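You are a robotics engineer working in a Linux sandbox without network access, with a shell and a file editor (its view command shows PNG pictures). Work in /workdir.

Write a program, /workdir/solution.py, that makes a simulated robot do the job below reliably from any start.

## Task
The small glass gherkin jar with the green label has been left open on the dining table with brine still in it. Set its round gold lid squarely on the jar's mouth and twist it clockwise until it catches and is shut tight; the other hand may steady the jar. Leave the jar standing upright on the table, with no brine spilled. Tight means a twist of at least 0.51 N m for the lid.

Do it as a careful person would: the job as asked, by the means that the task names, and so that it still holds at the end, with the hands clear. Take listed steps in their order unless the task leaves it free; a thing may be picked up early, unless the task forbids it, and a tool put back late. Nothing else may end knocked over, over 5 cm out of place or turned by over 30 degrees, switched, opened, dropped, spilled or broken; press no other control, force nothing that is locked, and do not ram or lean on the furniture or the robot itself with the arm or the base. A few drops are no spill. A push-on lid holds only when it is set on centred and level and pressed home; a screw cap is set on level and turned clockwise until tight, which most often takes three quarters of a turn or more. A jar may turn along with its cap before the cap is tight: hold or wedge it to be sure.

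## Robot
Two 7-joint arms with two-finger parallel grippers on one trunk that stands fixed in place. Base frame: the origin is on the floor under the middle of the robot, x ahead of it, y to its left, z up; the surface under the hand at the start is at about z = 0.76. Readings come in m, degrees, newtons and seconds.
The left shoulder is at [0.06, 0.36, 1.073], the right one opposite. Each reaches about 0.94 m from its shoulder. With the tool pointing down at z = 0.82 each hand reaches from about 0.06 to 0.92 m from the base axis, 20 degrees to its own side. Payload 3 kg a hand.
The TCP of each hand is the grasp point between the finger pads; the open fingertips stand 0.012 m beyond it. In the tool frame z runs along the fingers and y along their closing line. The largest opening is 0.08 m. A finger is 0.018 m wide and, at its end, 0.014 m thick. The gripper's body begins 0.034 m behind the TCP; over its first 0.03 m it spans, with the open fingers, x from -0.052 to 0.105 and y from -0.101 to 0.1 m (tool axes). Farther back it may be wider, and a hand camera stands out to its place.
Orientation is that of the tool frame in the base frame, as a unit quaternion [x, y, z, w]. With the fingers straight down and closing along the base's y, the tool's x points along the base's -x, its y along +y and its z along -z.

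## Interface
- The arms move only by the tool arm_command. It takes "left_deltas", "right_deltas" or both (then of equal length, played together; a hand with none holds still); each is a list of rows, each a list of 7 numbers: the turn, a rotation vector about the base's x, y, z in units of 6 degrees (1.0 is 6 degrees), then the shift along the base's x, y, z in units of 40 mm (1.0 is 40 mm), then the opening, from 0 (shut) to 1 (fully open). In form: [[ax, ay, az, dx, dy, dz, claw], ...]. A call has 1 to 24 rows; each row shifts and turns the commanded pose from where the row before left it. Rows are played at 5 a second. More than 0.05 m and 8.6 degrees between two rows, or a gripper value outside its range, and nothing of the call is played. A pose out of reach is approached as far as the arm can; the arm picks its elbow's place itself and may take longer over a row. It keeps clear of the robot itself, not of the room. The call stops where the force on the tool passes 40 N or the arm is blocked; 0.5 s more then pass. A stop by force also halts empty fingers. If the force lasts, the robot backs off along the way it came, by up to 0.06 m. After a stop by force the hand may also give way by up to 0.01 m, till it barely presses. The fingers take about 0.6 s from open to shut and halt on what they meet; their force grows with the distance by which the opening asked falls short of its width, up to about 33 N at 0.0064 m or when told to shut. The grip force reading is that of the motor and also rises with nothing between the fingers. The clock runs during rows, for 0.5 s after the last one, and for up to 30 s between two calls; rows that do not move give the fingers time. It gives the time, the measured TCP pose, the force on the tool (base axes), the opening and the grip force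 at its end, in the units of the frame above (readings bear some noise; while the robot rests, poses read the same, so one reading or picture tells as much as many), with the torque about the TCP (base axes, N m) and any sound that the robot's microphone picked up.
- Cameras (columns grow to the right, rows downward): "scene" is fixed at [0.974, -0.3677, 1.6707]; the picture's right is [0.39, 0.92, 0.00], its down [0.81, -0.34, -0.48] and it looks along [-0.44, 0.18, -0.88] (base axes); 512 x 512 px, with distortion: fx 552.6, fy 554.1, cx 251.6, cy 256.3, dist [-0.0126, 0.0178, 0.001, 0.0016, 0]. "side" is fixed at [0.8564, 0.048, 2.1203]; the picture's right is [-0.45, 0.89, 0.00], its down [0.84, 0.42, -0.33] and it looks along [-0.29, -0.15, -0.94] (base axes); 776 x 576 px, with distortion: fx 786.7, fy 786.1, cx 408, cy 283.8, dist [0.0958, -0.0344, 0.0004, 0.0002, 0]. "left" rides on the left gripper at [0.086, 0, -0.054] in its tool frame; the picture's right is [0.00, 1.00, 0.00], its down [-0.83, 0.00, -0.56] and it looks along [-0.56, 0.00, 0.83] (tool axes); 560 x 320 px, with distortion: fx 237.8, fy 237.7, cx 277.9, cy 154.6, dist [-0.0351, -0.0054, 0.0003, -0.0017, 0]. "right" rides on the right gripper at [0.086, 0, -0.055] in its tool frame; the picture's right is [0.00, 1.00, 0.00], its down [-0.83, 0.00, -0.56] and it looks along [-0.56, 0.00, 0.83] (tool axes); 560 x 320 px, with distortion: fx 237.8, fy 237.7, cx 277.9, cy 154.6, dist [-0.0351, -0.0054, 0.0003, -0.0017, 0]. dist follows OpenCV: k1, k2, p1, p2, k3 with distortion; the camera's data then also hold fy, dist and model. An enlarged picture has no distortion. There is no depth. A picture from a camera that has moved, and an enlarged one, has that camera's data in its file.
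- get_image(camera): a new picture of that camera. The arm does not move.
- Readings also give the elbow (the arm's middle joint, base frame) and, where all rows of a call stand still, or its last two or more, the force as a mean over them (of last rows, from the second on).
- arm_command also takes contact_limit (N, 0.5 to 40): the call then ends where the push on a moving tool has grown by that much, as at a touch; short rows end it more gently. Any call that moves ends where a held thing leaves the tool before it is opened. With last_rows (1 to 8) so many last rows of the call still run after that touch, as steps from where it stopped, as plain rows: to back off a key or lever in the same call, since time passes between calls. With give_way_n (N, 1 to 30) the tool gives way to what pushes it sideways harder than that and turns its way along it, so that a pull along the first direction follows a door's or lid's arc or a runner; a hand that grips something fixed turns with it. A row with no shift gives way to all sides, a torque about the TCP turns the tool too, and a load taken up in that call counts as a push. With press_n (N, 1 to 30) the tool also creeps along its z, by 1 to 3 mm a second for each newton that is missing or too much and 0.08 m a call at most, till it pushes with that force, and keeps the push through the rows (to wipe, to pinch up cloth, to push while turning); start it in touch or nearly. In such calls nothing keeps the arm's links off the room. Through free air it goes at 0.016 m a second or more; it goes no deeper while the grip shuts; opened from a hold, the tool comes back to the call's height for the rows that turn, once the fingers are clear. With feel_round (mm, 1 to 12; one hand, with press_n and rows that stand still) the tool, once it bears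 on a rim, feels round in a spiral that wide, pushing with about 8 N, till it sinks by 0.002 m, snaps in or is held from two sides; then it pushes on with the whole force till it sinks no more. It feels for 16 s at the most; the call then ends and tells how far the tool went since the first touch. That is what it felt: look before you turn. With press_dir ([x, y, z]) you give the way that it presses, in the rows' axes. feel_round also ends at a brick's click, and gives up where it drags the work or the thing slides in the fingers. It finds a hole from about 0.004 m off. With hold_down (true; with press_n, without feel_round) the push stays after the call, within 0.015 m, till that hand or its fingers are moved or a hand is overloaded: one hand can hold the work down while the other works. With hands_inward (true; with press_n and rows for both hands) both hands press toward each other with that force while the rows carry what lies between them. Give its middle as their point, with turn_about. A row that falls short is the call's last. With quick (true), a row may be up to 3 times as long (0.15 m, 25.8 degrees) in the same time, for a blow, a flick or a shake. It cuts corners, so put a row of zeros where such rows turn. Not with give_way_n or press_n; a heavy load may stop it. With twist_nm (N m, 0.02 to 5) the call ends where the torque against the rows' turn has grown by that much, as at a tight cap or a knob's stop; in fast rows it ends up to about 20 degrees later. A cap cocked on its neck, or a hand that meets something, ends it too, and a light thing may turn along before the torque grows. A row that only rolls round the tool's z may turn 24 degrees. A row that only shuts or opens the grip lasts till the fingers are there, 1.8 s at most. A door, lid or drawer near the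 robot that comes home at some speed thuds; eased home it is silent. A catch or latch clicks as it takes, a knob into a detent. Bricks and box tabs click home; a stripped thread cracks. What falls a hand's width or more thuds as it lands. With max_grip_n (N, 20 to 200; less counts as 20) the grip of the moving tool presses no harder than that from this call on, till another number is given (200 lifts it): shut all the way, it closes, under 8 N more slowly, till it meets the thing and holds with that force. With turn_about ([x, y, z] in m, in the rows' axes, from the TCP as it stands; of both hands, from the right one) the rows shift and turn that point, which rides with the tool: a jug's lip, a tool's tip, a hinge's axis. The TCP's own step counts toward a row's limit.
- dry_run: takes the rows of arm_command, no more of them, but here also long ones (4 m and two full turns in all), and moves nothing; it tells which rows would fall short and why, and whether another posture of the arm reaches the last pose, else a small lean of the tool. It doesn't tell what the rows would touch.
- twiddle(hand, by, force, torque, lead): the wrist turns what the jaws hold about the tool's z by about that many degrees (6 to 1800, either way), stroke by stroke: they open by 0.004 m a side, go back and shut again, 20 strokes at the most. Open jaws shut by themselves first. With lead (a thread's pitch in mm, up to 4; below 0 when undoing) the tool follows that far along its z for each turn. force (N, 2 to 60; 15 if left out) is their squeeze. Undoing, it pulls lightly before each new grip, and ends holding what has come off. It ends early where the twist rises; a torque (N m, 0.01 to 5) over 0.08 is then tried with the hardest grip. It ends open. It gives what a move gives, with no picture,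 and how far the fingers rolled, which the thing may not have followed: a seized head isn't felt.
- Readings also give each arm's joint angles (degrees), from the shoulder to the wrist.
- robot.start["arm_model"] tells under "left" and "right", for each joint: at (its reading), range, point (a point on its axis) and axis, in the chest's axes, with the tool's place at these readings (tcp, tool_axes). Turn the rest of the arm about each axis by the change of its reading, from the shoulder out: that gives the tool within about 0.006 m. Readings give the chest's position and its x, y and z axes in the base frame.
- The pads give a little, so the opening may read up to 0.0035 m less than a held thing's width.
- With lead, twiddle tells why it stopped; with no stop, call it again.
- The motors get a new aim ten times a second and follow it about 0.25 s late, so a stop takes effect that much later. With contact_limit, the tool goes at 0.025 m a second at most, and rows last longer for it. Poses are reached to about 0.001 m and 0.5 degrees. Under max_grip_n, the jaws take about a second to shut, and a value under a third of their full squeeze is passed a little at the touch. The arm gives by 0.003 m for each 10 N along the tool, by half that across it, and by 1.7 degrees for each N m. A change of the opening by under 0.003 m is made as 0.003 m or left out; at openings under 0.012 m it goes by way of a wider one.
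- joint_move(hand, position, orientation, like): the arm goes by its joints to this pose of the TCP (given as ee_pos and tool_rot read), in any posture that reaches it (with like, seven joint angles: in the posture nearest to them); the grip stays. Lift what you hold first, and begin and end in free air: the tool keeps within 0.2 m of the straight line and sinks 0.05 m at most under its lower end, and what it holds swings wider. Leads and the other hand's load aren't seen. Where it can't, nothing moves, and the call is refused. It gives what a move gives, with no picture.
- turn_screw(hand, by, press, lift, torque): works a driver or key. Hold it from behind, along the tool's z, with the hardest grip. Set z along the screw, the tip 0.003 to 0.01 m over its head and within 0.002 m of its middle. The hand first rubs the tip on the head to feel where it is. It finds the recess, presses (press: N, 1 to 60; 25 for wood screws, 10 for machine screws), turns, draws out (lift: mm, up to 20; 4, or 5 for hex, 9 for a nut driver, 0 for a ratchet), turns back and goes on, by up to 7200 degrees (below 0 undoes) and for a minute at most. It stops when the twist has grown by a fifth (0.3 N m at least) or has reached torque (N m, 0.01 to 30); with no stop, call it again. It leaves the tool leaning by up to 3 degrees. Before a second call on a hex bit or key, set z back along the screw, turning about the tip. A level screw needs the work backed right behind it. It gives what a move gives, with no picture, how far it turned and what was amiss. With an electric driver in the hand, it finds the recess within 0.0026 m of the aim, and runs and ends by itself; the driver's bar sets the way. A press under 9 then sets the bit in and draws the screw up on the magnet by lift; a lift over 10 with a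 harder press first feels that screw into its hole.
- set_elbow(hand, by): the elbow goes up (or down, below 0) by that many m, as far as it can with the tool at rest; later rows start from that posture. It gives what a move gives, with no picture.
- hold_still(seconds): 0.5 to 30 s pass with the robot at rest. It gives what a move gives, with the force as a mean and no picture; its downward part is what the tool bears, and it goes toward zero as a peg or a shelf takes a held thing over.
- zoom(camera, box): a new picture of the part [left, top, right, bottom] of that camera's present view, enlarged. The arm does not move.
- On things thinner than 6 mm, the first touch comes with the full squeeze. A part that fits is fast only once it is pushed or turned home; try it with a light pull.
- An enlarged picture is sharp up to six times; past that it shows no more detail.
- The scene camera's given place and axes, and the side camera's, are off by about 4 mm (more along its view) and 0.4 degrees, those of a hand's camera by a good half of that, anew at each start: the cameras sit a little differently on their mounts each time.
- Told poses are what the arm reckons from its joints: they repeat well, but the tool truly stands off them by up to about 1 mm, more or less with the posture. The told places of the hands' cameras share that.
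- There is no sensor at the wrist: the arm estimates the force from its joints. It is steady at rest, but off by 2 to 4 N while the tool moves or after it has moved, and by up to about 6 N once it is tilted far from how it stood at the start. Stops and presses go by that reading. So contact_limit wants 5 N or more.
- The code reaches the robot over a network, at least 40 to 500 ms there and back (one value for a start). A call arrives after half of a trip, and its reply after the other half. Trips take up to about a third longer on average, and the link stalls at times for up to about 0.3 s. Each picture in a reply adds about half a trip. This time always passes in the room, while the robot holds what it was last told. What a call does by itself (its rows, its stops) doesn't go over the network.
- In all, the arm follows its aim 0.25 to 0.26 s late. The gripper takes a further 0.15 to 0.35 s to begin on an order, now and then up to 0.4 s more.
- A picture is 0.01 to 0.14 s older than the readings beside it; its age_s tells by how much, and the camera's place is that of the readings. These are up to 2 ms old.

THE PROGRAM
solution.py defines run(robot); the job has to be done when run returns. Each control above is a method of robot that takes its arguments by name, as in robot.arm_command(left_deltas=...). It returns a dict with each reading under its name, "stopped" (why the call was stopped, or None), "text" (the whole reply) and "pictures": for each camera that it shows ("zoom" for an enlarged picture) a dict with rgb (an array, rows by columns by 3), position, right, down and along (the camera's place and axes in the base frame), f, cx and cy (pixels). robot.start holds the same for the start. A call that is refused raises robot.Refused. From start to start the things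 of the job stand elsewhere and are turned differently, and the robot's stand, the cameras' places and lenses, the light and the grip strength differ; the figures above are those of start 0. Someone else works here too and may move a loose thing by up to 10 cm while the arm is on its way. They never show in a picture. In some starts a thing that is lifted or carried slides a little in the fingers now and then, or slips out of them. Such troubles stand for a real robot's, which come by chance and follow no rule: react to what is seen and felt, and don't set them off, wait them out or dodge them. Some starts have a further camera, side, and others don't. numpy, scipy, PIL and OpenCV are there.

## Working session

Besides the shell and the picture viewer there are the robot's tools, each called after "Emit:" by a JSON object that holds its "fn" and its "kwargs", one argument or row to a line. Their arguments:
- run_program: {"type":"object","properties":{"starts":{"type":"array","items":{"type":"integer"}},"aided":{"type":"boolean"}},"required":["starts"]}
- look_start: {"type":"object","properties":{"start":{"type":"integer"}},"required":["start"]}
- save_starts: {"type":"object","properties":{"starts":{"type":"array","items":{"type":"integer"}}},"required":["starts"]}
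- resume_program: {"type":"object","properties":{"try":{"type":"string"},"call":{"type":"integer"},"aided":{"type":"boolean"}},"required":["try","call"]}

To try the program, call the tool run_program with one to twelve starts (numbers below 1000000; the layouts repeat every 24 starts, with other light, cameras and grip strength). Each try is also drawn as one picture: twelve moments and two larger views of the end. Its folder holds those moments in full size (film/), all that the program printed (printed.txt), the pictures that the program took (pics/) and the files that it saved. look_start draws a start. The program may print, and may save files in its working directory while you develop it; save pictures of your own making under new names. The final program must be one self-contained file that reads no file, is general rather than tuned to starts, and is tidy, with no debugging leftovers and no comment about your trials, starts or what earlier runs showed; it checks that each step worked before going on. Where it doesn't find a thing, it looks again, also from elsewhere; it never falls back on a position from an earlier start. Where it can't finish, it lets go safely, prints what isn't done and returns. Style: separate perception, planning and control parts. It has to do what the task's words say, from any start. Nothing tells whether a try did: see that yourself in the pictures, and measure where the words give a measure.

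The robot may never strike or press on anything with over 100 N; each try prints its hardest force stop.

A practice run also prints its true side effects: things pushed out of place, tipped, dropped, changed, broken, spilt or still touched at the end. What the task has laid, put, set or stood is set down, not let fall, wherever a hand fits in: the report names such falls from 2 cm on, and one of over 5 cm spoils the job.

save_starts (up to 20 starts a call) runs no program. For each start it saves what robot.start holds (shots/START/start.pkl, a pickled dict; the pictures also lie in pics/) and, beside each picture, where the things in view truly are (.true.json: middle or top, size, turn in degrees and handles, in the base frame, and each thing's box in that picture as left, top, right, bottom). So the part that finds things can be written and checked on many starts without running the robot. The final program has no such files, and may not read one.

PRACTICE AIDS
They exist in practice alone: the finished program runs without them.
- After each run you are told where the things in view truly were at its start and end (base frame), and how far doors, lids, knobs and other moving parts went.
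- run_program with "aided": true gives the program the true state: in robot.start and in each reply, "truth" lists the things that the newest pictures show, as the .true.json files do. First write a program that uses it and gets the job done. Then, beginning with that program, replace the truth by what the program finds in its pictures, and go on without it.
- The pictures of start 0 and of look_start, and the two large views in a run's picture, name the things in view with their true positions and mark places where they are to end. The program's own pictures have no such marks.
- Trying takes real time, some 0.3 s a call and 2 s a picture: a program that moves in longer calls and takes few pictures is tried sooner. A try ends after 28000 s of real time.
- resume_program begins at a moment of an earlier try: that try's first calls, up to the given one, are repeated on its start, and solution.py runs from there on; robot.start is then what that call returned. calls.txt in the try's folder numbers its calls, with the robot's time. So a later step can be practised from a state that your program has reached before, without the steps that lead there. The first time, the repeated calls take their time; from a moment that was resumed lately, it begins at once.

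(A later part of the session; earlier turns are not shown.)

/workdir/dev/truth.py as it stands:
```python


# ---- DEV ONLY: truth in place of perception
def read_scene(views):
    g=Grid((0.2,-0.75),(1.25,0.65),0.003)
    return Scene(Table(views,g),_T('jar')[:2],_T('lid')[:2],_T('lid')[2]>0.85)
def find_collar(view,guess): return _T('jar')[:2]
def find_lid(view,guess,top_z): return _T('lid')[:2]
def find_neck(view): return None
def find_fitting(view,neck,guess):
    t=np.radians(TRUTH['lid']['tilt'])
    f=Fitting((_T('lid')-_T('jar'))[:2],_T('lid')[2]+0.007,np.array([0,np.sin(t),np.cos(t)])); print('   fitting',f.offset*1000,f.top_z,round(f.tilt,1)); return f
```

Emit:
{"fn": "run_program", "kwargs": {
  "starts": [100,101,102,103,104,105,106,107,108,109,110,111],
  "aided": true
}}

```text
start 100: the program ran to its end; ended at 155 s after 109 calls; force stops 0; side effects: none; picture: runs/024_start100/film.png
truly, at the start (base frame, m): finished gherkins jar middle [0.634, -0.024, 0.814], turned 1.0 degrees; lid middle [0.608, 0.128, 0.767], turned -45.0 degrees
truly, at the end (base frame, m): finished gherkins jar middle [0.634, -0.024, 0.814], turned 1.0 degrees; lid middle [0.634, -0.024, 0.865], turned 30.0 degrees
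('jar', array([ 0.634, -0.024,  0.814])) ('lid', array([0.608, 0.128, 0.767]))
   . survey jar [-1. -1.] lid [-3.  1.] on False
   . locate right find_collar err [ 0.3 -0.5] mount [-1.1 -1.1 -1.7] j7 -14
   . locate left find_lid err [-0.7  0.4] mount [-0.6 -1.4 -3.2] j7 -47
   . fitting [ 0.2 -2.6] z 0.8907 tilt 0.6
   . fitting [ 0.3 -0.7] z 0.8851 tilt 0.5
   . fitting [-0.5  0.1] z 0.8862 tilt 0.4
   . fitting [ 0.2 -0.3] z 0.8745 tilt 0.6
   . locate left find_lid err [-0.1  1. ] mount [-0.7 -2.8 -5.1] j7 -15
   . stroke 66 -0.06 F [0. 0. 8.]
   . stroke 132 0.10 F [-3.  3.  8.]
   . stroke 198 0.15 F [ 2. -1.  1.]
   . stroke 264 0.70 F [ 0. -1.  1.]
   . stroke 280 0.94 F [-1. -0.  1.]
   . stroke 282 0.89 F [ 1. -1.  1.]
   . fitting [-0.5 -0.1] z 0.8715 tilt 0.9
The jar is shut tight and stands in its place.

start 101: the program ran to its end; ended at 252 s after 167 calls; force stops 0; side effects: none; picture: runs/024_start101/film.png
truly, at the start (base frame, m): finished gherkins jar middle [0.784, -0.162, 0.814], turned -149.0 degrees; lid middle [0.608, 0.057, 0.767], turned -45.0 degrees
truly, at the end (base frame, m): finished gherkins jar middle [0.786, -0.161, 0.814], turned -149.0 degrees; lid middle [0.786, -0.161, 0.865], turned 42.0 degrees
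('jar', array([ 0.784, -0.162,  0.814])) ('lid', array([0.608, 0.057, 0.767]))
   . survey jar [-2. -4.] lid [-3.  0.] on False
   . locate right find_collar err [-1.  -0.1] mount [-0.8  1.9  1.3] j7 4
   ! t29 carry_jar ['stopped in row 17 (right hand): the held thing left the tool; the commanded pose is now the measured one']
Setback: the right hand lost its hold.
   . survey jar [-2. -2.] lid [-3.  0.] on False
   . locate right find_collar err [-0.7  0.2] mount [-1.8  2.5  1.1] j7 2
   . survey jar [-1. -2.] lid [-3.  0.] on False
   . locate right find_collar err [-0.  0.] mount [-0.8  3.   2.5] j7 -20
   . locate left find_lid err [-1. -1.] mount [1.4 0.6 4.2] j7 -51
   . fitting [0.5 0.2] z 0.8896 tilt 0.6
   . fitting [-0.5  0.4] z 0.8858 tilt 0.4
   . fitting [0.3 0.1] z 0.8866 tilt 0.4
   . fitting [ 0.5 -0. ] z 0.8742 tilt 0.7
   . locate left find_lid err [-0.3  0.1] mount [ 1.6 -0.9  1. ] j7 -10
   . stroke 66 0.06 F [-1.  2.  7.]
   . stroke 133 0.06 F [-1.  2.  5.]
   . stroke 199 -0.04 F [-1.  1.  2.]
   . stroke 264 0.68 F [1. 1. 0.]
   . stroke 268 0.94 F [-1.  1.  4.]
   . fitting [0.  0.3] z 0.8715 tilt 0.6
   . survey jar [-5. -6.] lid [-5. -6.] on True
   . locate right find_lid err [-1.9 -0.7] mount [-0.9  2.1 -1.2] j7 30
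   . survey jar [-1.  2.] lid [-1.  2.] on True
The jar is shut tight and stands in its place.

start 102: the program ran to its end; ended at 154 s after 104 calls; force stops 0; side effects: none; picture: runs/024_start102/film.png
truly, at the start (base frame, m): finished gherkins jar middle [0.572, -0.092, 0.814], turned -94.0 degrees; lid middle [0.643, 0.021, 0.767], turned -45.0 degrees
truly, at the end (base frame, m): finished gherkins jar middle [0.572, -0.093, 0.814], turned -95.0 degrees; lid middle [0.572, -0.093, 0.865], turned 72.0 degrees
('jar', array([ 0.572, -0.092,  0.814])) ('lid', array([0.643, 0.021, 0.767]))
   . survey jar [-3. -4.] lid [-2.  3.] on False
   . locate right find_collar err [-0.6 -0.6] mount [ 1.2  0.3 -0.8] j7 -22
   . locate left find_lid err [-0.7 -0.5] mount [-0.1 -0.6 -2.4] j7 -78
   . fitting [-0.4  0.5] z 0.8906 tilt 1.2
   . fitting [ 0.2 -0.7] z 0.8862 tilt 1.1
   . fitting [ 0.6 -0.5] z 0.8866 tilt 1.2
   . fitting [ 0.6 -0.4] z 0.8855 tilt 1.0
   . fitting [ 0.4 -0.1] z 0.8745 tilt 0.4
   . locate left find_lid err [ 0.1 -0.8] mount [-0.7 -1.8 -6.9] j7 -9
   . stroke 66 0.00 F [-2.  1.  5.]
   . stroke 132 0.02 F [-5.  3.  7.]
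   . stroke 198 0.08 F [-1. -1. -0.]
   . stroke 264 0.74 F [-2.  0. -0.]
   . stroke 268 0.89 F [-5. -0.  1.]
   . fitting [ 0.4 -0.1] z 0.8718 tilt 0.6
The jar is shut tight and stands in its place.

start 103: the program ran to its end; ended at 139 s after 101 calls; force stops 0; side effects: none; picture: runs/024_start103/film.png
truly, at the start (base frame, m): finished gherkins jar middle [0.59, -0.109, 0.814], turned 73.0 degrees; lid middle [0.608, 0.057, 0.767], turned -45.0 degrees
truly, at the end (base frame, m): finished gherkins jar middle [0.59, -0.108, 0.814], turned 72.0 degrees; lid middle [0.59, -0.108, 0.865], turned 47.0 degrees
('jar', array([ 0.59 , -0.109,  0.814])) ('lid', array([0.608, 0.057, 0.767]))
   . survey jar [-3. -1.] lid [-3.  3.] on False
   . locate right find_collar err [ 0.5 -1.3] mount [ 0.1  0.6 -7.7] j7 -23
   . locate left find_lid err [ 0.3 -0.9] mount [ 1.7 -0.7  3. ] j7 -54
   . fitting [ 1.4 -0.4] z 0.8897 tilt 1.2
   . fitting [-0.6  0.1] z 0.8856 tilt 1.1
   . fitting [-0.7 -0. ] z 0.8865 tilt 1.1
   . fitting [0.4 0.4] z 0.8854 tilt 1.1
   . fitting [-0.   0.2] z 0.8744 tilt 0.5
   . locate left find_lid err [0.9 1.3] mount [ 1.3 -1.6 -0.2] j7 -8
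   . stroke 66 -0.02 F [-5.  3.  7.]
   . stroke 132 0.02 F [-4.  2.  5.]
   . stroke 198 0.11 F [-2. -1.  1.]
   . stroke 263 0.76 F [-0.  1. -0.]
   . stroke 265 0.86 F [-1.  0. -0.]
   . fitting [0.  0.3] z 0.8715 tilt 0.8
The jar is shut tight and stands in its place.

start 104: the program ran to its end; ended at 240 s after 142 calls; force stops 0; side effects: none; picture: runs/024_start104/film.png
truly, at the start (base frame, m): finished gherkins jar middle [0.676, -0.253, 0.814], turned 104.0 degrees; lid middle [0.608, 0.057, 0.767], turned -45.0 degrees
truly, at the end (base frame, m): finished gherkins jar middle [0.677, -0.241, 0.814], turned 95.0 degrees; lid middle [0.677, -0.241, 0.865], turned 37.0 degrees
('jar', array([ 0.676, -0.253,  0.814])) ('lid', array([0.608, 0.057, 0.767]))
   . survey jar [-3. -3.] lid [-6. -3.] on False
   . locate right find_collar err [-1.1 -0.9] mount [-1.2  0.1 -5.6] j7 0
   . survey jar [-3. -4.] lid [-3. -3.] on False
   . locate right find_collar err [ 0.8 -0.9] mount [-0.6  0.3 -3.1] j7 -20
   . locate left find_lid err [ 0.1 -0.3] mount [-0.5  1.1 -5.5] j7 -50
   . fitting [-0.  -1.6] z 0.8884 tilt 2.0
   . fitting [-0.4 -0.1] z 0.8861 tilt 1.8
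   . fitting [0.1 0. ] z 0.8743 tilt 1.6
   . locate left find_lid err [0.7 0.6] mount [-0.4 -0.2 -7.7] j7 -9
   . stroke 66 -0.01 F [-3. -2.  5.]
   . stroke 132 0.10 F [-4.  0.  6.]
   . stroke 198 0.02 F [-2. -0. -0.]
   . stroke 265 0.60 F [-1.  2.  0.]
   . stroke 275 0.88 F [ 2.  0. -1.]
   . fitting [-0.   3.3] z 0.8718 tilt 1.0
   . survey jar [-7. -9.] lid [-7. -9.] on True
   . locate right find_lid err [-1.5 -1.4] mount [-0.4 -0.7 -6.1] j7 42
   . survey jar [-3. -8.] lid [-3. -8.] on True
The jar is shut tight and stands in its place.

start 105: the program ran to its end; ended at 278 s after 146 calls; force stops 0; side effects: none; picture: runs/024_start105/film.png
truly, at the start (base frame, m): finished gherkins jar middle [0.793, 0.113, 0.814], turned 140.0 degrees; lid middle [0.608, 0.057, 0.767], turned -45.0 degrees
truly, at the end (base frame, m): finished gherkins jar middle [0.796, 0.113, 0.814], turned 140.0 degrees
('jar', array([0.793, 0.113, 0.814])) ('lid', array([0.608, 0.057, 0.767]))
   . survey jar [-2.  1.] lid [-3.  3.] on False
   . locate left find_collar err [-1.1  0.7] mount [-2.1 -1.2 -3.5] j7 16
   . survey jar [-1.  0.] lid [-3.  3.] on False
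   . locate right find_collar err [-0.5  0.5] mount [ 0.5  1.1 -6.5] j7 -18
   . locate left find_lid err [-1.6 -0.2] mount [-1.6 -0.7 -2. ] j7 -61
   . fitting [0.6 2.2] z 0.8883 tilt 0.9
   . fitting [-0.9  0.3] z 0.8855 tilt 0.6
   . fitting [ 0.4 -0.1] z 0.8857 tilt 0.5
   . fitting [ 0.3 -0.1] z 0.8745 tilt 0.3
   . locate left find_lid err [-0.9  0.5] mount [-1.3 -2.3 -4.6] j7 -9
   . stroke 66 -0.09 F [1. 0. 7.]
   . stroke 132 0.01 F [ 2. -2.  5.]
   . stroke 198 0.01 F [4. 0. 1.]
   . stroke 264 0.73 F [-1. -1.  1.]
   . stroke 269 0.88 F [ 1. -2.  1.]
   . fitting [-0.1  0.2] z 0.8716 tilt 0.4
   . survey jar [-5. -4.] lid [-5. -4.] on True
   . locate left find_lid err [-1.6 -0.1] mount [-1.3 -2.1 -5.5] j7 5
   . survey jar [-2.  1.] lid [-2.  1.] on True
The jar is shut tight and stands in its place.

start 106: the program ran to its end; ended at 232 s after 159 calls; force stops 0; side effects: none; picture: runs/024_start106/film.png
truly, at the start (base frame, m): finished gherkins jar middle [0.747, -0.135, 0.814], turned -70.0 degrees; lid middle [0.608, 0.198, 0.767], turned -45.0 degrees
truly, at the end (base frame, m): finished gherkins jar middle [0.751, -0.134, 0.814], turned -70.0 degrees; lid middle [0.751, -0.134, 0.865], turned 46.0 degrees
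('jar', array([ 0.747, -0.135,  0.814])) ('lid', array([0.608, 0.198, 0.767]))
   . survey jar [-7. -7.] lid [-3.  0.] on False
   . locate right find_collar err [ 0.4 -1.2] mount [-0.9 -0.1  1.6] j7 4
   ! t23 carry_jar ['stopped in row 6 (right hand): the held thing left the tool; the commanded pose is now the measured one']
Setback: the right hand lost its hold.
   . survey jar [-5. -6.] lid [-3.  0.] on False
   . locate right find_collar err [ 0.5 -0.2] mount [-0.9 -0.1  1.2] j7 2
   . survey jar [-4. -4.] lid [-3.  0.] on False
   . locate right find_collar err [ 0.5 -0.3] mount [-1.  -0.1  1.1] j7 -13
   . locate left find_lid err [-1.8  0.5] mount [-1.6 -0.8 -0.4] j7 -70
   . fitting [0.9 0.6] z 0.8882 tilt 0.5
   . fitting [ 0.2 -0.3] z 0.8859 tilt 0.5
   . fitting [ 0.4 -0.1] z 0.8744 tilt 0.7
   . locate left find_lid err [-1.   0.8] mount [-1.8 -2.4 -3.1] j7 -15
   . stroke 66 0.13 F [ 1. -0.  8.]
   . stroke 132 0.07 F [ 3. -3.  6.]
   . stroke 198 -0.03 F [ 4. -2. -1.]
   . stroke 263 0.81 F [ 0. -2. -1.]
   . stroke 268 0.89 F [-1. -2. -1.]
   . fitting [0.1 0.1] z 0.8715 tilt 0.5
   . survey jar [-6. -7.] lid [-6. -7.] on True
   . locate right find_lid err [-0.9 -0.4] mount [-0.9 -0.5 -1.5] j7 37
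   . survey jar [-2. -7.] lid [-2. -7.] on True
The jar is shut tight and stands in its place.

start 107: the program ran to its end; ended at 220 s after 151 calls; force stops 0; side effects: none; picture: runs/024_start107/film.png
truly, at the start (base frame, m): finished gherkins jar middle [0.723, -0.254, 0.814], turned -48.0 degrees; lid middle [0.679, 0.057, 0.767], turned -45.0 degrees
truly, at the end (base frame, m): finished gherkins jar middle [0.735, -0.243, 0.814], turned -54.0 degrees; lid middle [0.735, -0.243, 0.865], turned 74.0 degrees
('jar', array([ 0.723, -0.254,  0.814])) ('lid', array([0.679, 0.057, 0.767]))
   . survey jar [-3. -1.] lid [-5.  3.] on False
   . locate right find_collar err [-0.7 -0.4] mount [-1.1 -0.7 -3.6] j7 0
   . survey jar [-5.  4.] lid [-5.  3.] on False
   . locate right find_collar err [ 0.7 -0.2] mount [-0.5 -0.1 -2.7] j7 -15
   . locate left find_lid err [-2.6 -0.1] mount [ 1.5 -0.8  1.6] j7 -92
   . fitting [0.7 0.5] z 0.8909 tilt 1.0
   . fitting [0.1 1. ] z 0.8862 tilt 0.8
   . fitting [0.1 1.1] z 0.8862 tilt 0.8
   . fitting [-0.8  0.3] z 0.8858 tilt 0.9
   . fitting [ 0.1 -0.5] z 0.8742 tilt 1.5
   . locate left find_lid err [-1.1  1. ] mount [ 1.2 -2.3 -2.8] j7 -14
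   . stroke 66 0.15 F [2. 3. 7.]
   . stroke 132 0.04 F [3. 4. 6.]
   . stroke 198 0.04 F [ 1.  1. -1.]
   . stroke 263 0.72 F [-0.  0.  0.]
   . stroke 274 0.87 F [1. 5. 2.]
   . fitting [0.8 4.3] z 0.8716 tilt 0.8
   . survey jar [-5. -4.] lid [-5. -4.] on True
   . locate right find_lid err [-0.9 -1.3] mount [-0.7 -0.6 -6.2] j7 51
   . survey jar [-4.  3.] lid [-4.  3.] on True
The jar is shut tight and stands in its place.

start 108: the program ran to its end; ended at 226 s after 149 calls; force stops 0; side effects: none; picture: runs/024_start108/film.png
truly, at the start (base frame, m): finished gherkins jar middle [0.714, -0.303, 0.814], turned 8.0 degrees; lid middle [0.608, 0.057, 0.767], turned -45.0 degrees
truly, at the end (base frame, m): finished gherkins jar middle [0.724, -0.295, 0.814], turned 5.0 degrees; lid middle [0.724, -0.295, 0.865], turned 55.0 degrees
('jar', array([ 0.714, -0.303,  0.814])) ('lid', array([0.608, 0.057, 0.767]))
   . survey jar [ 5. -2.] lid [3. 0.] on False
   . locate right find_collar err [ 0.4 -0.6] mount [-0.8 -0.2 -3.2] j7 -1
   . survey jar [ 2. -2.] lid [ 3. -3.] on False
   . locate right find_collar err [ 0.6 -1.7] mount [-0.6  0.  -2.1] j7 -19
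   . locate left find_lid err [-0.5 -0.3] mount [-0.3  0.  -2.2] j7 -68
   . fitting [-0.7 -0.2] z 0.8896 tilt 1.0
   . fitting [1.3 0.5] z 0.8864 tilt 0.9
   . fitting [-0.  -0.4] z 0.8860 tilt 0.8
   . fitting [ 0.4 -0.1] z 0.8746 tilt 0.5
   . locate left find_lid err [-0.7  0.7] mount [-0.2 -1.5 -4.8] j7 -10
   . stroke 66 0.03 F [1. 1. 4.]
   . stroke 132 0.07 F [-1.  2.  7.]
   . stroke 198 0.06 F [ 4.  0. -0.]
   . stroke 262 0.76 F [0. 1. 0.]
   . stroke 269 0.89 F [ 1.  0. -1.]
   . fitting [0.1 0.1] z 0.8717 tilt 0.6
   . survey jar [ 7. -2.] lid [ 7. -2.] on True
   . locate right find_lid err [-0.9 -0.9] mount [-1.  -0.6 -5. ] j7 53
   . survey jar [ 4. -5.] lid [ 4. -5.] on True
The jar is shut tight and stands in its place.

start 109: the program ran to its end; ended at 208 s after 137 calls; force stops 0; side effects: none; picture: runs/024_start109/film.png
truly, at the start (base frame, m): finished gherkins jar middle [0.655, -0.13, 0.814], turned -70.0 degrees; lid middle [0.643, 0.092, 0.767], turned -45.0 degrees
truly, at the end (base frame, m): finished gherkins jar middle [0.656, -0.127, 0.814], turned -71.0 degrees; lid middle [0.656, -0.127, 0.865], turned 58.0 degrees
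('jar', array([ 0.655, -0.13 ,  0.814])) ('lid', array([0.643, 0.092, 0.767]))
   . survey jar [-8.  5.] lid [-2.  4.] on False
   . locate right find_collar err [-0.3  1.4] mount [-1.5  0.4 -6.5] j7 0
   . survey jar [-7.  2.] lid [-5.  4.] on False
   . locate right find_collar err [0.5 0.4] mount [-1.4  1.4 -5. ] j7 -13
   . locate left find_lid err [-0.1  0.1] mount [ 2.3  1.3 -0.4] j7 -72
   . fitting [-0.7  0.8] z 0.8907 tilt 0.4
   . fitting [0.4 0. ] z 0.8860 tilt 0.2
   . fitting [0.1 0.1] z 0.8745 tilt 0.6
   . locate left find_lid err [0.1 1. ] mount [ 2.3 -0.1 -3.6] j7 -15
   . stroke 66 -0.07 F [1. 3. 7.]
   . stroke 132 -0.04 F [ 0. -0.  4.]
   . stroke 198 -0.01 F [3. 0. 1.]
   . stroke 263 0.76 F [-1.  2.  2.]
   . stroke 268 0.97 F [-1.  1.  1.]
   . fitting [ 0. -0.] z 0.8718 tilt 0.4
   . survey jar [-4.  6.] lid [-4.  6.] on True
   . locate right find_lid err [-1.5 -0.7] mount [-0.9  0.8 -8. ] j7 27
   . survey jar [-9. -2.] lid [-9. -2.] on True
The jar is shut tight and stands in its place.

start 110: the program ran to its end; ended at 329 s after 201 calls; force stops 0; side effects: none; picture: runs/024_start110/film.png
truly, at the start (base frame, m): finished gherkins jar middle [0.751, -0.097, 0.814], turned -137.0 degrees; lid middle [0.573, 0.092, 0.767], turned -45.0 degrees
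truly, at the end (base frame, m): finished gherkins jar middle [0.751, -0.095, 0.814], turned -135.0 degrees; lid middle [0.751, -0.095, 0.865], turned 35.0 degrees
('jar', array([ 0.751, -0.097,  0.814])) ('lid', array([0.573, 0.092, 0.767]))
   . survey jar [0. 0.] lid [-4.  1.] on False
   . locate right find_collar err [-0.2 -0.1] mount [-0.8  0.2 -4.1] j7 3
   ! t28 carry_jar ['stopped in row 6 (right hand): the held thing left the tool; the commanded pose is now the measured one']
Setback: the right hand lost its hold.
   . survey jar [-1.  0.] lid [-4.  1.] on False
   . locate right find_collar err [0.4 0.5] mount [-0.5  0.1 -3.8] j7 5
   ! t58 carry_jar ['stopped in row 1 (right hand): the held thing left the tool; the commanded pose is now the measured one']
Setback: the right hand lost its hold.
   . survey jar [-1. -2.] lid [-4.  1.] on False
   . locate right find_collar err [0.1 0.7] mount [-0.4  0.2 -4.5] j7 4
   . survey jar [-2. -5.] lid [-4.  1.] on False
   . locate right find_collar err [ 0.8 -0.8] mount [-0.3 -0.2 -2.8] j7 -15
   . locate left find_lid err [-0.3  0.6] mount [ 1.9 -0.3 -4. ] j7 -40
   . fitting [ 0.9 -0.2] z 0.8909 tilt 1.0
   . fitting [0.1 0.1] z 0.8859 tilt 1.0
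   . fitting [ 0.5 -0.1] z 0.8746 tilt 0.6
   . locate left find_lid err [0.6 1.4] mount [ 1.9 -1.7 -6.5] j7 -12
   . stroke 66 0.01 F [-3.  1.  8.]
   . stroke 132 -0.10 F [-2. -2.  4.]
   . stroke 198 -0.06 F [-1. -0.  1.]
   . stroke 264 0.78 F [-0. -1.  0.]
   . stroke 269 0.92 F [-1.  0.  2.]
   . fitting [0.2 0.2] z 0.8717 tilt 0.9
   . survey jar [-4. -2.] lid [-4. -2.] on True
   . locate right find_lid err [-1.  -0.5] mount [-0.1 -0.4 -5.5] j7 27
   ! t284 return_jar.carry_jar ['stopped in row 6 (right hand): the held thing left the tool; the commanded pose is now the measured one']
Setback: the right hand lost its hold.
   . survey jar [-5. -2.] lid [-5. -2.] on True
   . locate right find_lid err [-0.9 -0.9] mount [-0.1 -0.6 -5.7] j7 25
   . survey jar [-2. -1.] lid [-2. -1.] on True
The jar is shut tight and stands in its place.

start 111: the program ran to its end; ended at 154 s after 94 calls; force stops 0; side effects: none; picture: runs/024_start111/film.png
truly, at the start (base frame, m): finished gherkins jar middle [0.545, -0.101, 0.814], turned 171.0 degrees; lid middle [0.643, 0.021, 0.767], turned -45.0 degrees
truly, at the end (base frame, m): finished gherkins jar middle [0.545, -0.101, 0.814], turned 170.0 degrees; lid middle [0.545, -0.101, 0.865], turned 72.0 degrees
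('jar', array([ 0.545, -0.101,  0.814])) ('lid', array([0.643, 0.021, 0.767]))
   . survey jar [-1.  0.] lid [-2.  3.] on False
   . locate right find_collar err [ 0.5 -0.4] mount [-0.9 -0.6 -1.9] j7 -25
   . locate left find_lid err [-2.3  0.4] mount [-1.  -0.9  1. ] j7 -85
   . fitting [ 0.5 -0. ] z 0.8879 tilt 1.3
   . fitting [0.2 0.1] z 0.8744 tilt 0.8
   . locate left find_lid err [-0.7  0.9] mount [-1.4 -2.  -3.5] j7 -7
   . stroke 66 0.02 F [1. 0. 5.]
   . stroke 132 0.11 F [3. 3. 4.]
   . stroke 198 -0.10 F [ 3.  2. -1.]
   . stroke 264 0.85 F [-0.  1. -1.]
   . stroke 269 0.93 F [ 0. -0.  0.]
   . fitting [0.1 0.3] z 0.8714 tilt 1.0
The jar is shut tight and stands in its place.
```

```bash
cd /workdir && cat b.sh && ./b.sh final && wc -l solution.py && sed -n 1,420p solution.py
```

```text
#!/bin/sh
# usage: b.sh truth|log|final
cd /workdir; P="dev/head.py dev/perc1.py dev/perc2.py"; [ -f dev/perc3.py ] && P="$P dev/perc3.py dev/perc4.py"; P="$P dev/plan.py dev/ctl.py dev/job.py"
case $1 in truth) P="$P dev/log.py dev/truth.py";; log) P="$P dev/log.py";; esac
shift; cat $P $@ > solution.py; python3 -m py_compile solution.py; wc -l solution.py
1001 solution.py
1001 solution.py
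"""Screw the gold lid onto the open gherkin jar.

The jar is brought within reach of both arms if need be, the right hand holds it
from the side, the left hand sets the lid on and twists it tight, and the jar is
put back where it stood.  Parts: geometry, perception, planning, control, job.
Units are metres, degrees, newtons; places are in the robot's base frame.
"""
from collections import Counter
from contextlib import contextmanager, suppress
from dataclasses import dataclass
from functools import cached_property, partial

import cv2
import numpy as np
from scipy import ndimage
from scipy.spatial.transform import Rotation

# ---------------------------------------------------------------- geometry

UP = np.array([0.0, 0.0, 1.0])
TABLE_Z = 0.76
JAR_RADIUS = 0.036
LABEL_Z = TABLE_Z + 0.035          # middle of the label
COLLAR_Z = TABLE_Z + 0.0945        # gold collar at the foot of the neck
COLLAR_RADIUS = 0.0284
RIM_Z = TABLE_Z + 0.108
LID_RADIUS = 0.0305
LID_HEIGHT = 0.014
LYING_TOP_Z = TABLE_Z + LID_HEIGHT  # top of the lid on the table,
SEATED_TOP_Z = RIM_Z + 0.007        # at the start of the thread
SHUT_TOP_Z = RIM_Z + 0.004          # and screwed home


class Setback(Exception):
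    """A step did not work out; the scene has to be looked at afresh."""
    patience = 4      # how many of a kind are put up with


class Unseen(Setback):
    """A thing is not where it was expected."""
    patience = 8


class Slip(Setback):
    """A hand has lost what it held."""
    patience = 16


def heading(degrees):
    """Level unit vector at this angle from the base's x."""
    angle = np.radians(degrees)
    return np.array([np.cos(angle), np.sin(angle), 0.0])


def bearing(vector):
    return float(np.degrees(np.arctan2(vector[1], vector[0])))


def wrap(degrees):
    return (degrees + 180.0) % 360.0 - 180.0


def at(xy, z):
    return np.array([xy[0], xy[1], z], float)


def apart(a, b):
    """Level distance between two places."""
    return float(np.hypot(a[0] - b[0], a[1] - b[1]))


def pointing(towards, dip):
    """Tool turn with the fingers aimed `dip` below the heading `towards`.

    The jaws close along a level line.  The camera is on top at a dip of 0, and on
    the `towards` side at 90; beyond 90 the hand leans over to the camera's side.
    """
    ahead, dip = heading(towards), np.radians(dip)
    z = ahead * np.cos(dip) - UP * np.sin(dip)
    x = ahead * np.sin(dip) + UP * np.cos(dip)
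    return Rotation.from_matrix(np.column_stack([x, np.cross(z, x), z]))


# -------------------------------------------------------------- perception

class View:
    """One picture with its camera, and the colour maps that the finders work on."""

    def __init__(self, picture, mount_error=(0.0, 0.0, 0.0)):
        self.rgb = np.asarray(picture["rgb"], np.float32)
        self.axes = np.array([picture["right"], picture["down"], picture["along"]], float)
        self.origin = picture["position"] - np.asarray(mount_error) @ self.axes
        self.focal = np.array([picture["f"], picture.get("fy", picture["f"])], float)
        self.centre = np.array([picture["cx"], picture["cy"]], float)
        self.lens = np.asarray(picture.get("dist", np.zeros(5)), float)

    def project(self, points):
        """Pixels of base-frame points; those behind the camera land far outside."""
        local = (np.asarray(points) - self.origin) @ self.axes.T
        depth = np.maximum(local[..., 2], 1e-3)
        x, y = local[..., 0] / depth, local[..., 1] / depth
        r2 = np.minimum(x * x + y * y, 3.0)
        k1, k2, p1, p2, k3 = self.lens
        gain = 1 + r2 * (k1 + r2 * (k2 + r2 * k3))
        bent = np.stack([x * gain + 2 * p1 * x * y + p2 * (r2 + 2 * x * x),
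                         y * gain + 2 * p2 * x * y + p1 * (r2 + 2 * y * y)], axis=-1)
        return bent * self.focal + self.centre

    @staticmethod
    def sample(image, pixels):
        """Values of `image` at a 2-D array of pixels; NaN out of view."""
        pixels = np.clip(pixels, -1e4, 1e4).astype(np.float32)
        return cv2.remap(image, pixels[..., 0], pixels[..., 1], cv2.INTER_LINEAR,
                         borderMode=cv2.BORDER_CONSTANT, borderValue=(np.nan,) * 4)

    def across(self, points, tangents):
        """Pixels of points on a line, and the unit steps in the picture that cross it."""
        pixels = self.project(points)
        along = self.project(points + 1e-4 * tangents) - pixels
        along /= np.linalg.norm(along, axis=-1, keepdims=True) + 1e-9
        return pixels, along[..., ::-1] * [1, -1]

    def scale(self, point):
        """Pixels to a metre near this point."""
        return self.focal[0] / max((point - self.origin) @ self.axes[2], 0.03)

    def sight_axes(self, point):
        """Steps across and along the line of sight to a point that show about equally."""
        ray = (point - self.origin) / np.linalg.norm(point - self.origin)
        side = np.cross(ray, self.axes[1])
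        side /= np.linalg.norm(side)
        return np.array([side, np.cross(ray, side), 2.0 * ray])

    @cached_property
    def smooth(self):
        return cv2.GaussianBlur(self.rgb, (0, 0), 0.8) + 1.0

    @cached_property
    def saturation(self):
        return 1 - self.smooth[..., 2] / self.smooth[..., 0]

    @cached_property
    def yellowness(self):
        """Hue (0 red, 1 yellow) above that of the wood in this picture."""
        red, green, blue = cv2.split(self.smooth)
        hue = (green - blue) / np.maximum(red - blue, 8.0)
        warm = (self.saturation > 0.55) & (red > 80) & (hue > 0.4) & (hue < 0.7)
        return hue - np.float32(np.median(hue[warm]) if warm.sum() > 200 else 0.55)

    @cached_property
    def gold(self):
        tint = np.interp(self.yellowness, [-0.04, 0.13, 0.22, 0.4], [-0.4, 1.3, 1.3, 0.0])
        return (tint * np.clip((self.saturation - 0.4) / 0.15, 0, 1)).astype(np.float32)

    @cached_property
    def wood(self):
        like = (np.abs(self.yellowness) < 0.14) & (self.saturation > 0.58)
        return (like & (self.smooth[..., 0] > 65)).astype(np.float32)

    @cached_property
    def green(self):
        red, green, blue = cv2.split(self.smooth)
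        excess = (green - np.maximum(red, blue)) / (green + 20)
        return np.clip((excess - 0.02) / 0.1, 0, 1)

    @cached_property
    def brightness(self):
        return np.log(self.smooth[..., 0] + self.smooth[..., 1] + 20)

    @cached_property
    def shades(self):
        """Brightness and two colour ratios, scaled so that a clear edge is a step of one."""
        red, green, blue = cv2.split(np.log(self.smooth + 12))
        return cv2.merge([self.brightness / 0.3, (green - red) / 0.07, (blue - red) / 0.4])


class Grid:
    """A level raster of places; pictures are laid onto it at a chosen height."""

    def __init__(self, low, high, cell):
        self.cell = cell
        self.xy = np.stack(np.meshgrid(np.arange(low[0], high[0], cell),
                                       np.arange(low[1], high[1], cell), indexing="ij"), -1)

    @classmethod
    def around(cls, xy, reach, cell):
        return cls(np.array(xy[:2]) - reach, np.array(xy[:2]) + reach, cell)

    def points(self, z):
        return np.dstack([self.xy, np.full(self.xy.shape[:2], z)])

    def lay(self, view, image, z):
        return view.sample(image, view.project(self.points(z)))

    def mean(self, laid, inner, outer, towards=0.0, spread=180.0):
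        """Mean of a laid picture over a ring, or a sector of it, about every cell."""
        half = int(np.ceil(outer / self.cell))
        dx, dy = np.mgrid[-half:half + 1, -half:half + 1] * self.cell
        radius = np.hypot(dx, dy)
        kernel = np.clip((outer - radius) / self.cell + 0.5, 0, 1)
        kernel *= np.clip((radius - inner) / self.cell + 0.5, 0, 1)
        kernel *= np.abs(wrap(np.degrees(np.arctan2(dy, dx)) - towards)) <= spread
        kernel = (kernel / kernel.sum()).astype(np.float32)
        return cv2.filter2D(np.nan_to_num(laid), -1, kernel, borderType=cv2.BORDER_CONSTANT)

    def peak(self, score):
        index = np.unravel_index(np.argmax(score), score.shape)
        return self.xy[index], float(score[index])


def lid_evidence(view, grid, top_z):
    """Per cell: how well a gold disc there stands out from its surroundings all round."""
    gold = grid.lay(view, view.gold, top_z)
    sides = np.sort([grid.mean(gold, 0.016, 0.027, angle, 23) - grid.mean(gold, 0.036, 0.046, angle, 23)
                     for angle in range(0, 360, 45)], axis=0)
    middle = np.clip(grid.mean(gold, 0.0, 0.02) / 0.5, 0, 1)
    return np.clip(sides[1:6].mean(axis=0), 0, 1) * middle


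def jar_evidence(view, grid):
    """Per cell: how much the picture looks like a labelled jar with brine there."""
    green = grid.lay(view, view.green, LABEL_Z)
    label = np.sqrt(np.clip(grid.mean(green, 0.0, 0.04) / 0.15, 0, 1))
    other = 1 - grid.lay(view, view.wood, LABEL_Z)
    body = grid.mean(other, 0.0, 0.034)
    beside = np.sort([grid.mean(other, 0.042, 0.065, angle, 30) for angle in range(0, 360, 60)], axis=0)
    return np.clip(body - beside[:3].mean(axis=0), 0, 1) * (0.2 + 0.8 * label)



class Table:
    """The outline of the table top, from where the pictures show wood."""

    def __init__(self, views, grid):
        wood = np.nan_to_num([grid.lay(view, view.wood, TABLE_Z) for view in views]).max(axis=0) > 0.5
        square = np.ones((9, 9), np.uint8)
        wood = cv2.morphologyEx(wood.astype(np.uint8), cv2.MORPH_OPEN, square)
        patches, count = ndimage.label(cv2.morphologyEx(wood, cv2.MORPH_CLOSE, square))
        if count == 0:
            raise Setback("the table is not in view")
        top = patches == 1 + np.argmax(np.bincount(patches.ravel())[1:])
        hull = cv2.convexHull(grid.xy[top].astype(np.float32))
        corners = cv2.approxPolyDP(hull, 0.015, True)[:, 0].astype(float)
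        sides = np.roll(corners, -1, axis=0) - corners
        self.lengths = np.linalg.norm(sides, axis=1)
        self.outward = sides[:, ::-1] * [1, -1] / self.lengths[:, None]
        self.outward *= np.sign(np.sum(self.outward * (corners - corners.mean(axis=0)), axis=1))[:, None]
        self.offsets = np.sum(self.outward * corners, axis=1)

    def margin(self, xy):
        """How far inside the outline a place is."""
        return np.min(self.offsets - np.asarray(xy) @ self.outward.T, axis=-1)

    def wall(self, xy):
        """Distance and bearing to the nearest edge on the right that a wall may stand along."""
        room = self.offsets - self.outward @ xy
        backed = (self.lengths > 0.28) & (self.outward[:, 1] < -0.5) & (self.outward[:, 0] > -0.3)
        if not backed.any():
            return np.inf, 0.0
        nearest = np.argmin(np.where(backed, room, np.inf))
        return float(room[nearest]), bearing(self.outward[nearest])


@dataclass
class Scene:
    table: Table
    jar: np.ndarray
    lid: np.ndarray
    lid_on_jar: bool


@dataclass
class Fitting:
    """The lid as the hand that holds the jar sees it, against the jar's mouth."""
    offset: np.ndarray   # level distance of its middle from the neck's axis
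    top_z: float
    tilt: float

    @property
    def seated(self):
        return self.top_z < SEATED_TOP_Z + 0.003 and self.tilt < 3.5

    @property
    def shut(self):
        return self.seated and self.top_z < SHUT_TOP_Z + 0.002


def arc(radius, z, middle, spread, count):
    """Points and tangents of a level arc about the z axis; angles in radians."""
    angles = middle + spread * ((np.arange(count) + 0.5) * 2 / count - 1)
    cos, sin = np.cos(angles), np.sin(angles)
    return np.array([np.column_stack([radius * cos, radius * sin, np.full(count, z)]),
                     np.column_stack([-sin, cos, np.zeros(count)])])


def facing(view, place, radius):
    """Middle and half the width of the side of an upright cylinder that the camera sees."""
    return np.radians(bearing(view.origin - place)), np.arccos(radius / max(apart(view.origin, place), radius))


def lid_outline(view, top):
    """Edges of the lid about the middle of its top: far rim, lower rim and the two flanks."""
    near, spread = facing(view, top, LID_RADIUS)
    parts = [arc(0.0299, 0.0, near + np.pi, np.pi - spread, 48)]
    if spread > 0.5:
        parts.append(arc(0.0302, -0.0127, near, spread, 32))
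    if view.origin[2] - top[2] < apart(view.origin, top):
        flanks = np.concatenate([arc(LID_RADIUS, -depth, near, 2 * spread, 2)
                                 for depth in np.linspace(0.002, 0.012, 12)], axis=1)
        flanks[1] = UP
        parts.append(flanks)
    return np.concatenate(parts, axis=1)


def collar_outline(view, middle):
    """Edges of the collar about its middle: those of the near band, then of the far inner face."""
    near, spread = facing(view, middle, COLLAR_RADIUS)
    return np.concatenate([arc(0.0302, -0.0003, near, spread + 0.35, 40),
                           arc(0.0270, 0.0009, near, spread, 30),
                           arc(0.0273, -0.0016, near + np.pi, 1.3, 24),
                           arc(0.0273, 0.0005, near + np.pi, 1.3, 24)], axis=1)


def lattice(axes, count=1):
    """All sums of up to `count` steps either way along each axis, the shortest first."""
    steps = np.indices([2 * count + 1] * len(axes)).reshape(len(axes), -1).T - count
    return steps[np.argsort(np.abs(steps).sum(axis=1), kind="stable")] @ np.asarray(axes)


def climb(score, start, moves):
    """Take the best of the moves for as long as that raises the score."""
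    for _ in range(10):
        best = np.argmax(score(start + moves))
        if best == 0:
            break
        start = start + moves[best]
    return start


def fit_outline(view, outline, guess, reach, axes, tipping=False):
    """Shift an outline along `axes`, and tip it, till it lies on the picture's edges.

    Returns its middle, its slopes along x and y, and the share of it that is on an edge.
    """
    points, tangents = outline

    def contrast(poses, image, gap):
        moved = points + poses[:, None, :3]
        moved[..., 2] += poses[:, 3:] @ points[:, :2].T
        moved[..., :2] -= poses[:, None, 3:] * points[:, 2:]
        pixels, normals = view.across(moved, tangents)
        steps = view.sample(image, pixels + gap * normals) - view.sample(image, pixels - gap * normals)
        return np.nan_to_num(np.linalg.norm(steps, axis=-1))

    shifts = np.pad(axes, ((0, 0), (0, 2)))
    freedom = np.vstack([shifts, np.eye(5)[3:] / LID_RADIUS]) if tipping else shifts
    pose, moves = np.r_[guess, 0.0, 0.0], lattice(shifts, 4)
    for step in reach / 4 / 2.0 ** np.arange(5):
        gap = max(0.8 * step * view.scale(guess), 1.2)
        image = cv2.GaussianBlur(view.shades, (0, 0), 0.5 * gap)
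        pose = climb(lambda poses: np.log1p(contrast(poses, image, gap)).mean(axis=1), pose, step * moves)
        moves = lattice(freedom)
    return pose[:3], pose[3:], float(np.mean(contrast(pose[None], image, 1.5 * gap) > 0.5))


def collar_evidence(view, places):
    """Per place: how much of a thin ring shows there, gold or lit in front, gold or dark behind."""
    middle = places.mean(axis=0)
    near = np.radians(bearing(view.origin - middle))
    points, tangents = np.concatenate([arc(0.0286, 0.0003, near, 1.7, 26),
                                       arc(0.0273, -0.0005, near + np.pi, np.pi - 1.7, 22)], axis=1)
    pixels, normals = view.across(places[:, None] + points, tangents)
    sides = normals * (0.003 * view.scale(middle) + 2.0)

    def ridge(image):
        flanks = np.maximum(view.sample(image, pixels + sides), view.sample(image, pixels - sides))
        return np.tanh(np.maximum(np.nan_to_num(view.sample(image, pixels) - flanks), 0))

    gold, dark = ridge(view.gold / 0.6), ridge(-view.brightness / 0.2)
    lit = ridge(view.brightness / 0.2) * np.clip(np.nan_to_num(view.sample(view.gold, pixels)) / 0.6, 0, 1)
    return np.maximum(gold, np.where(np.arange(len(points)) < 26, lit, dark)).mean(axis=1)


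def lid_edge_evidence(view, places):
    """Per place: how much golder it is just inside the lid's outline than just outside."""
    top = places.mean(axis=0)
    points, tangents = lid_outline(view, top)
    pixels, normals = view.across(places[:, None] + points, tangents)
    inward = view.project(places - UP * LID_HEIGHT / 2)[:, None] - pixels
    normals *= np.sign(np.sum(normals * inward, axis=-1, keepdims=True)) * view.scale(top) * 0.003
    step = view.sample(view.gold, pixels + normals) - view.sample(view.gold, pixels - normals)
    return np.tanh(np.nan_to_num(step) / 0.6).mean(axis=1)


def search(view, evidence, guess):
    """The point of the strongest evidence within 4 cm of `guess`, and that evidence."""
    score = partial(evidence, view)
    places = guess + lattice(0.0015 * np.eye(3)[:2], 28)
    place = places[np.argmax(score(places))]
    for step in (0.001, 0.0005, 0.00025):
        place = climb(score, place, step * lattice(view.sight_axes(place), 2))
    return place, score(place[None])[0]


def find_collar(view, guess):
    """The middle of the open jar's collar near `guess`; None if it is not there."""
    middle, evidence = search(view, collar_evidence, guess)
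    return middle if evidence > 0.5 else None


def find_lid(view, guess):
    """The middle of the lid's top near `guess`; None if it is not there."""
    top, evidence = search(view, lid_edge_evidence, guess)
    top, _, share = fit_outline(view, lid_outline(view, top), top, 0.0015, view.sight_axes(top))
    return top if evidence > 0.55 and share > 0.65 else None


def triangulate(sightings, z):
    """A point of known height, and the error of the camera's mount, from (view, point) pairs.
```

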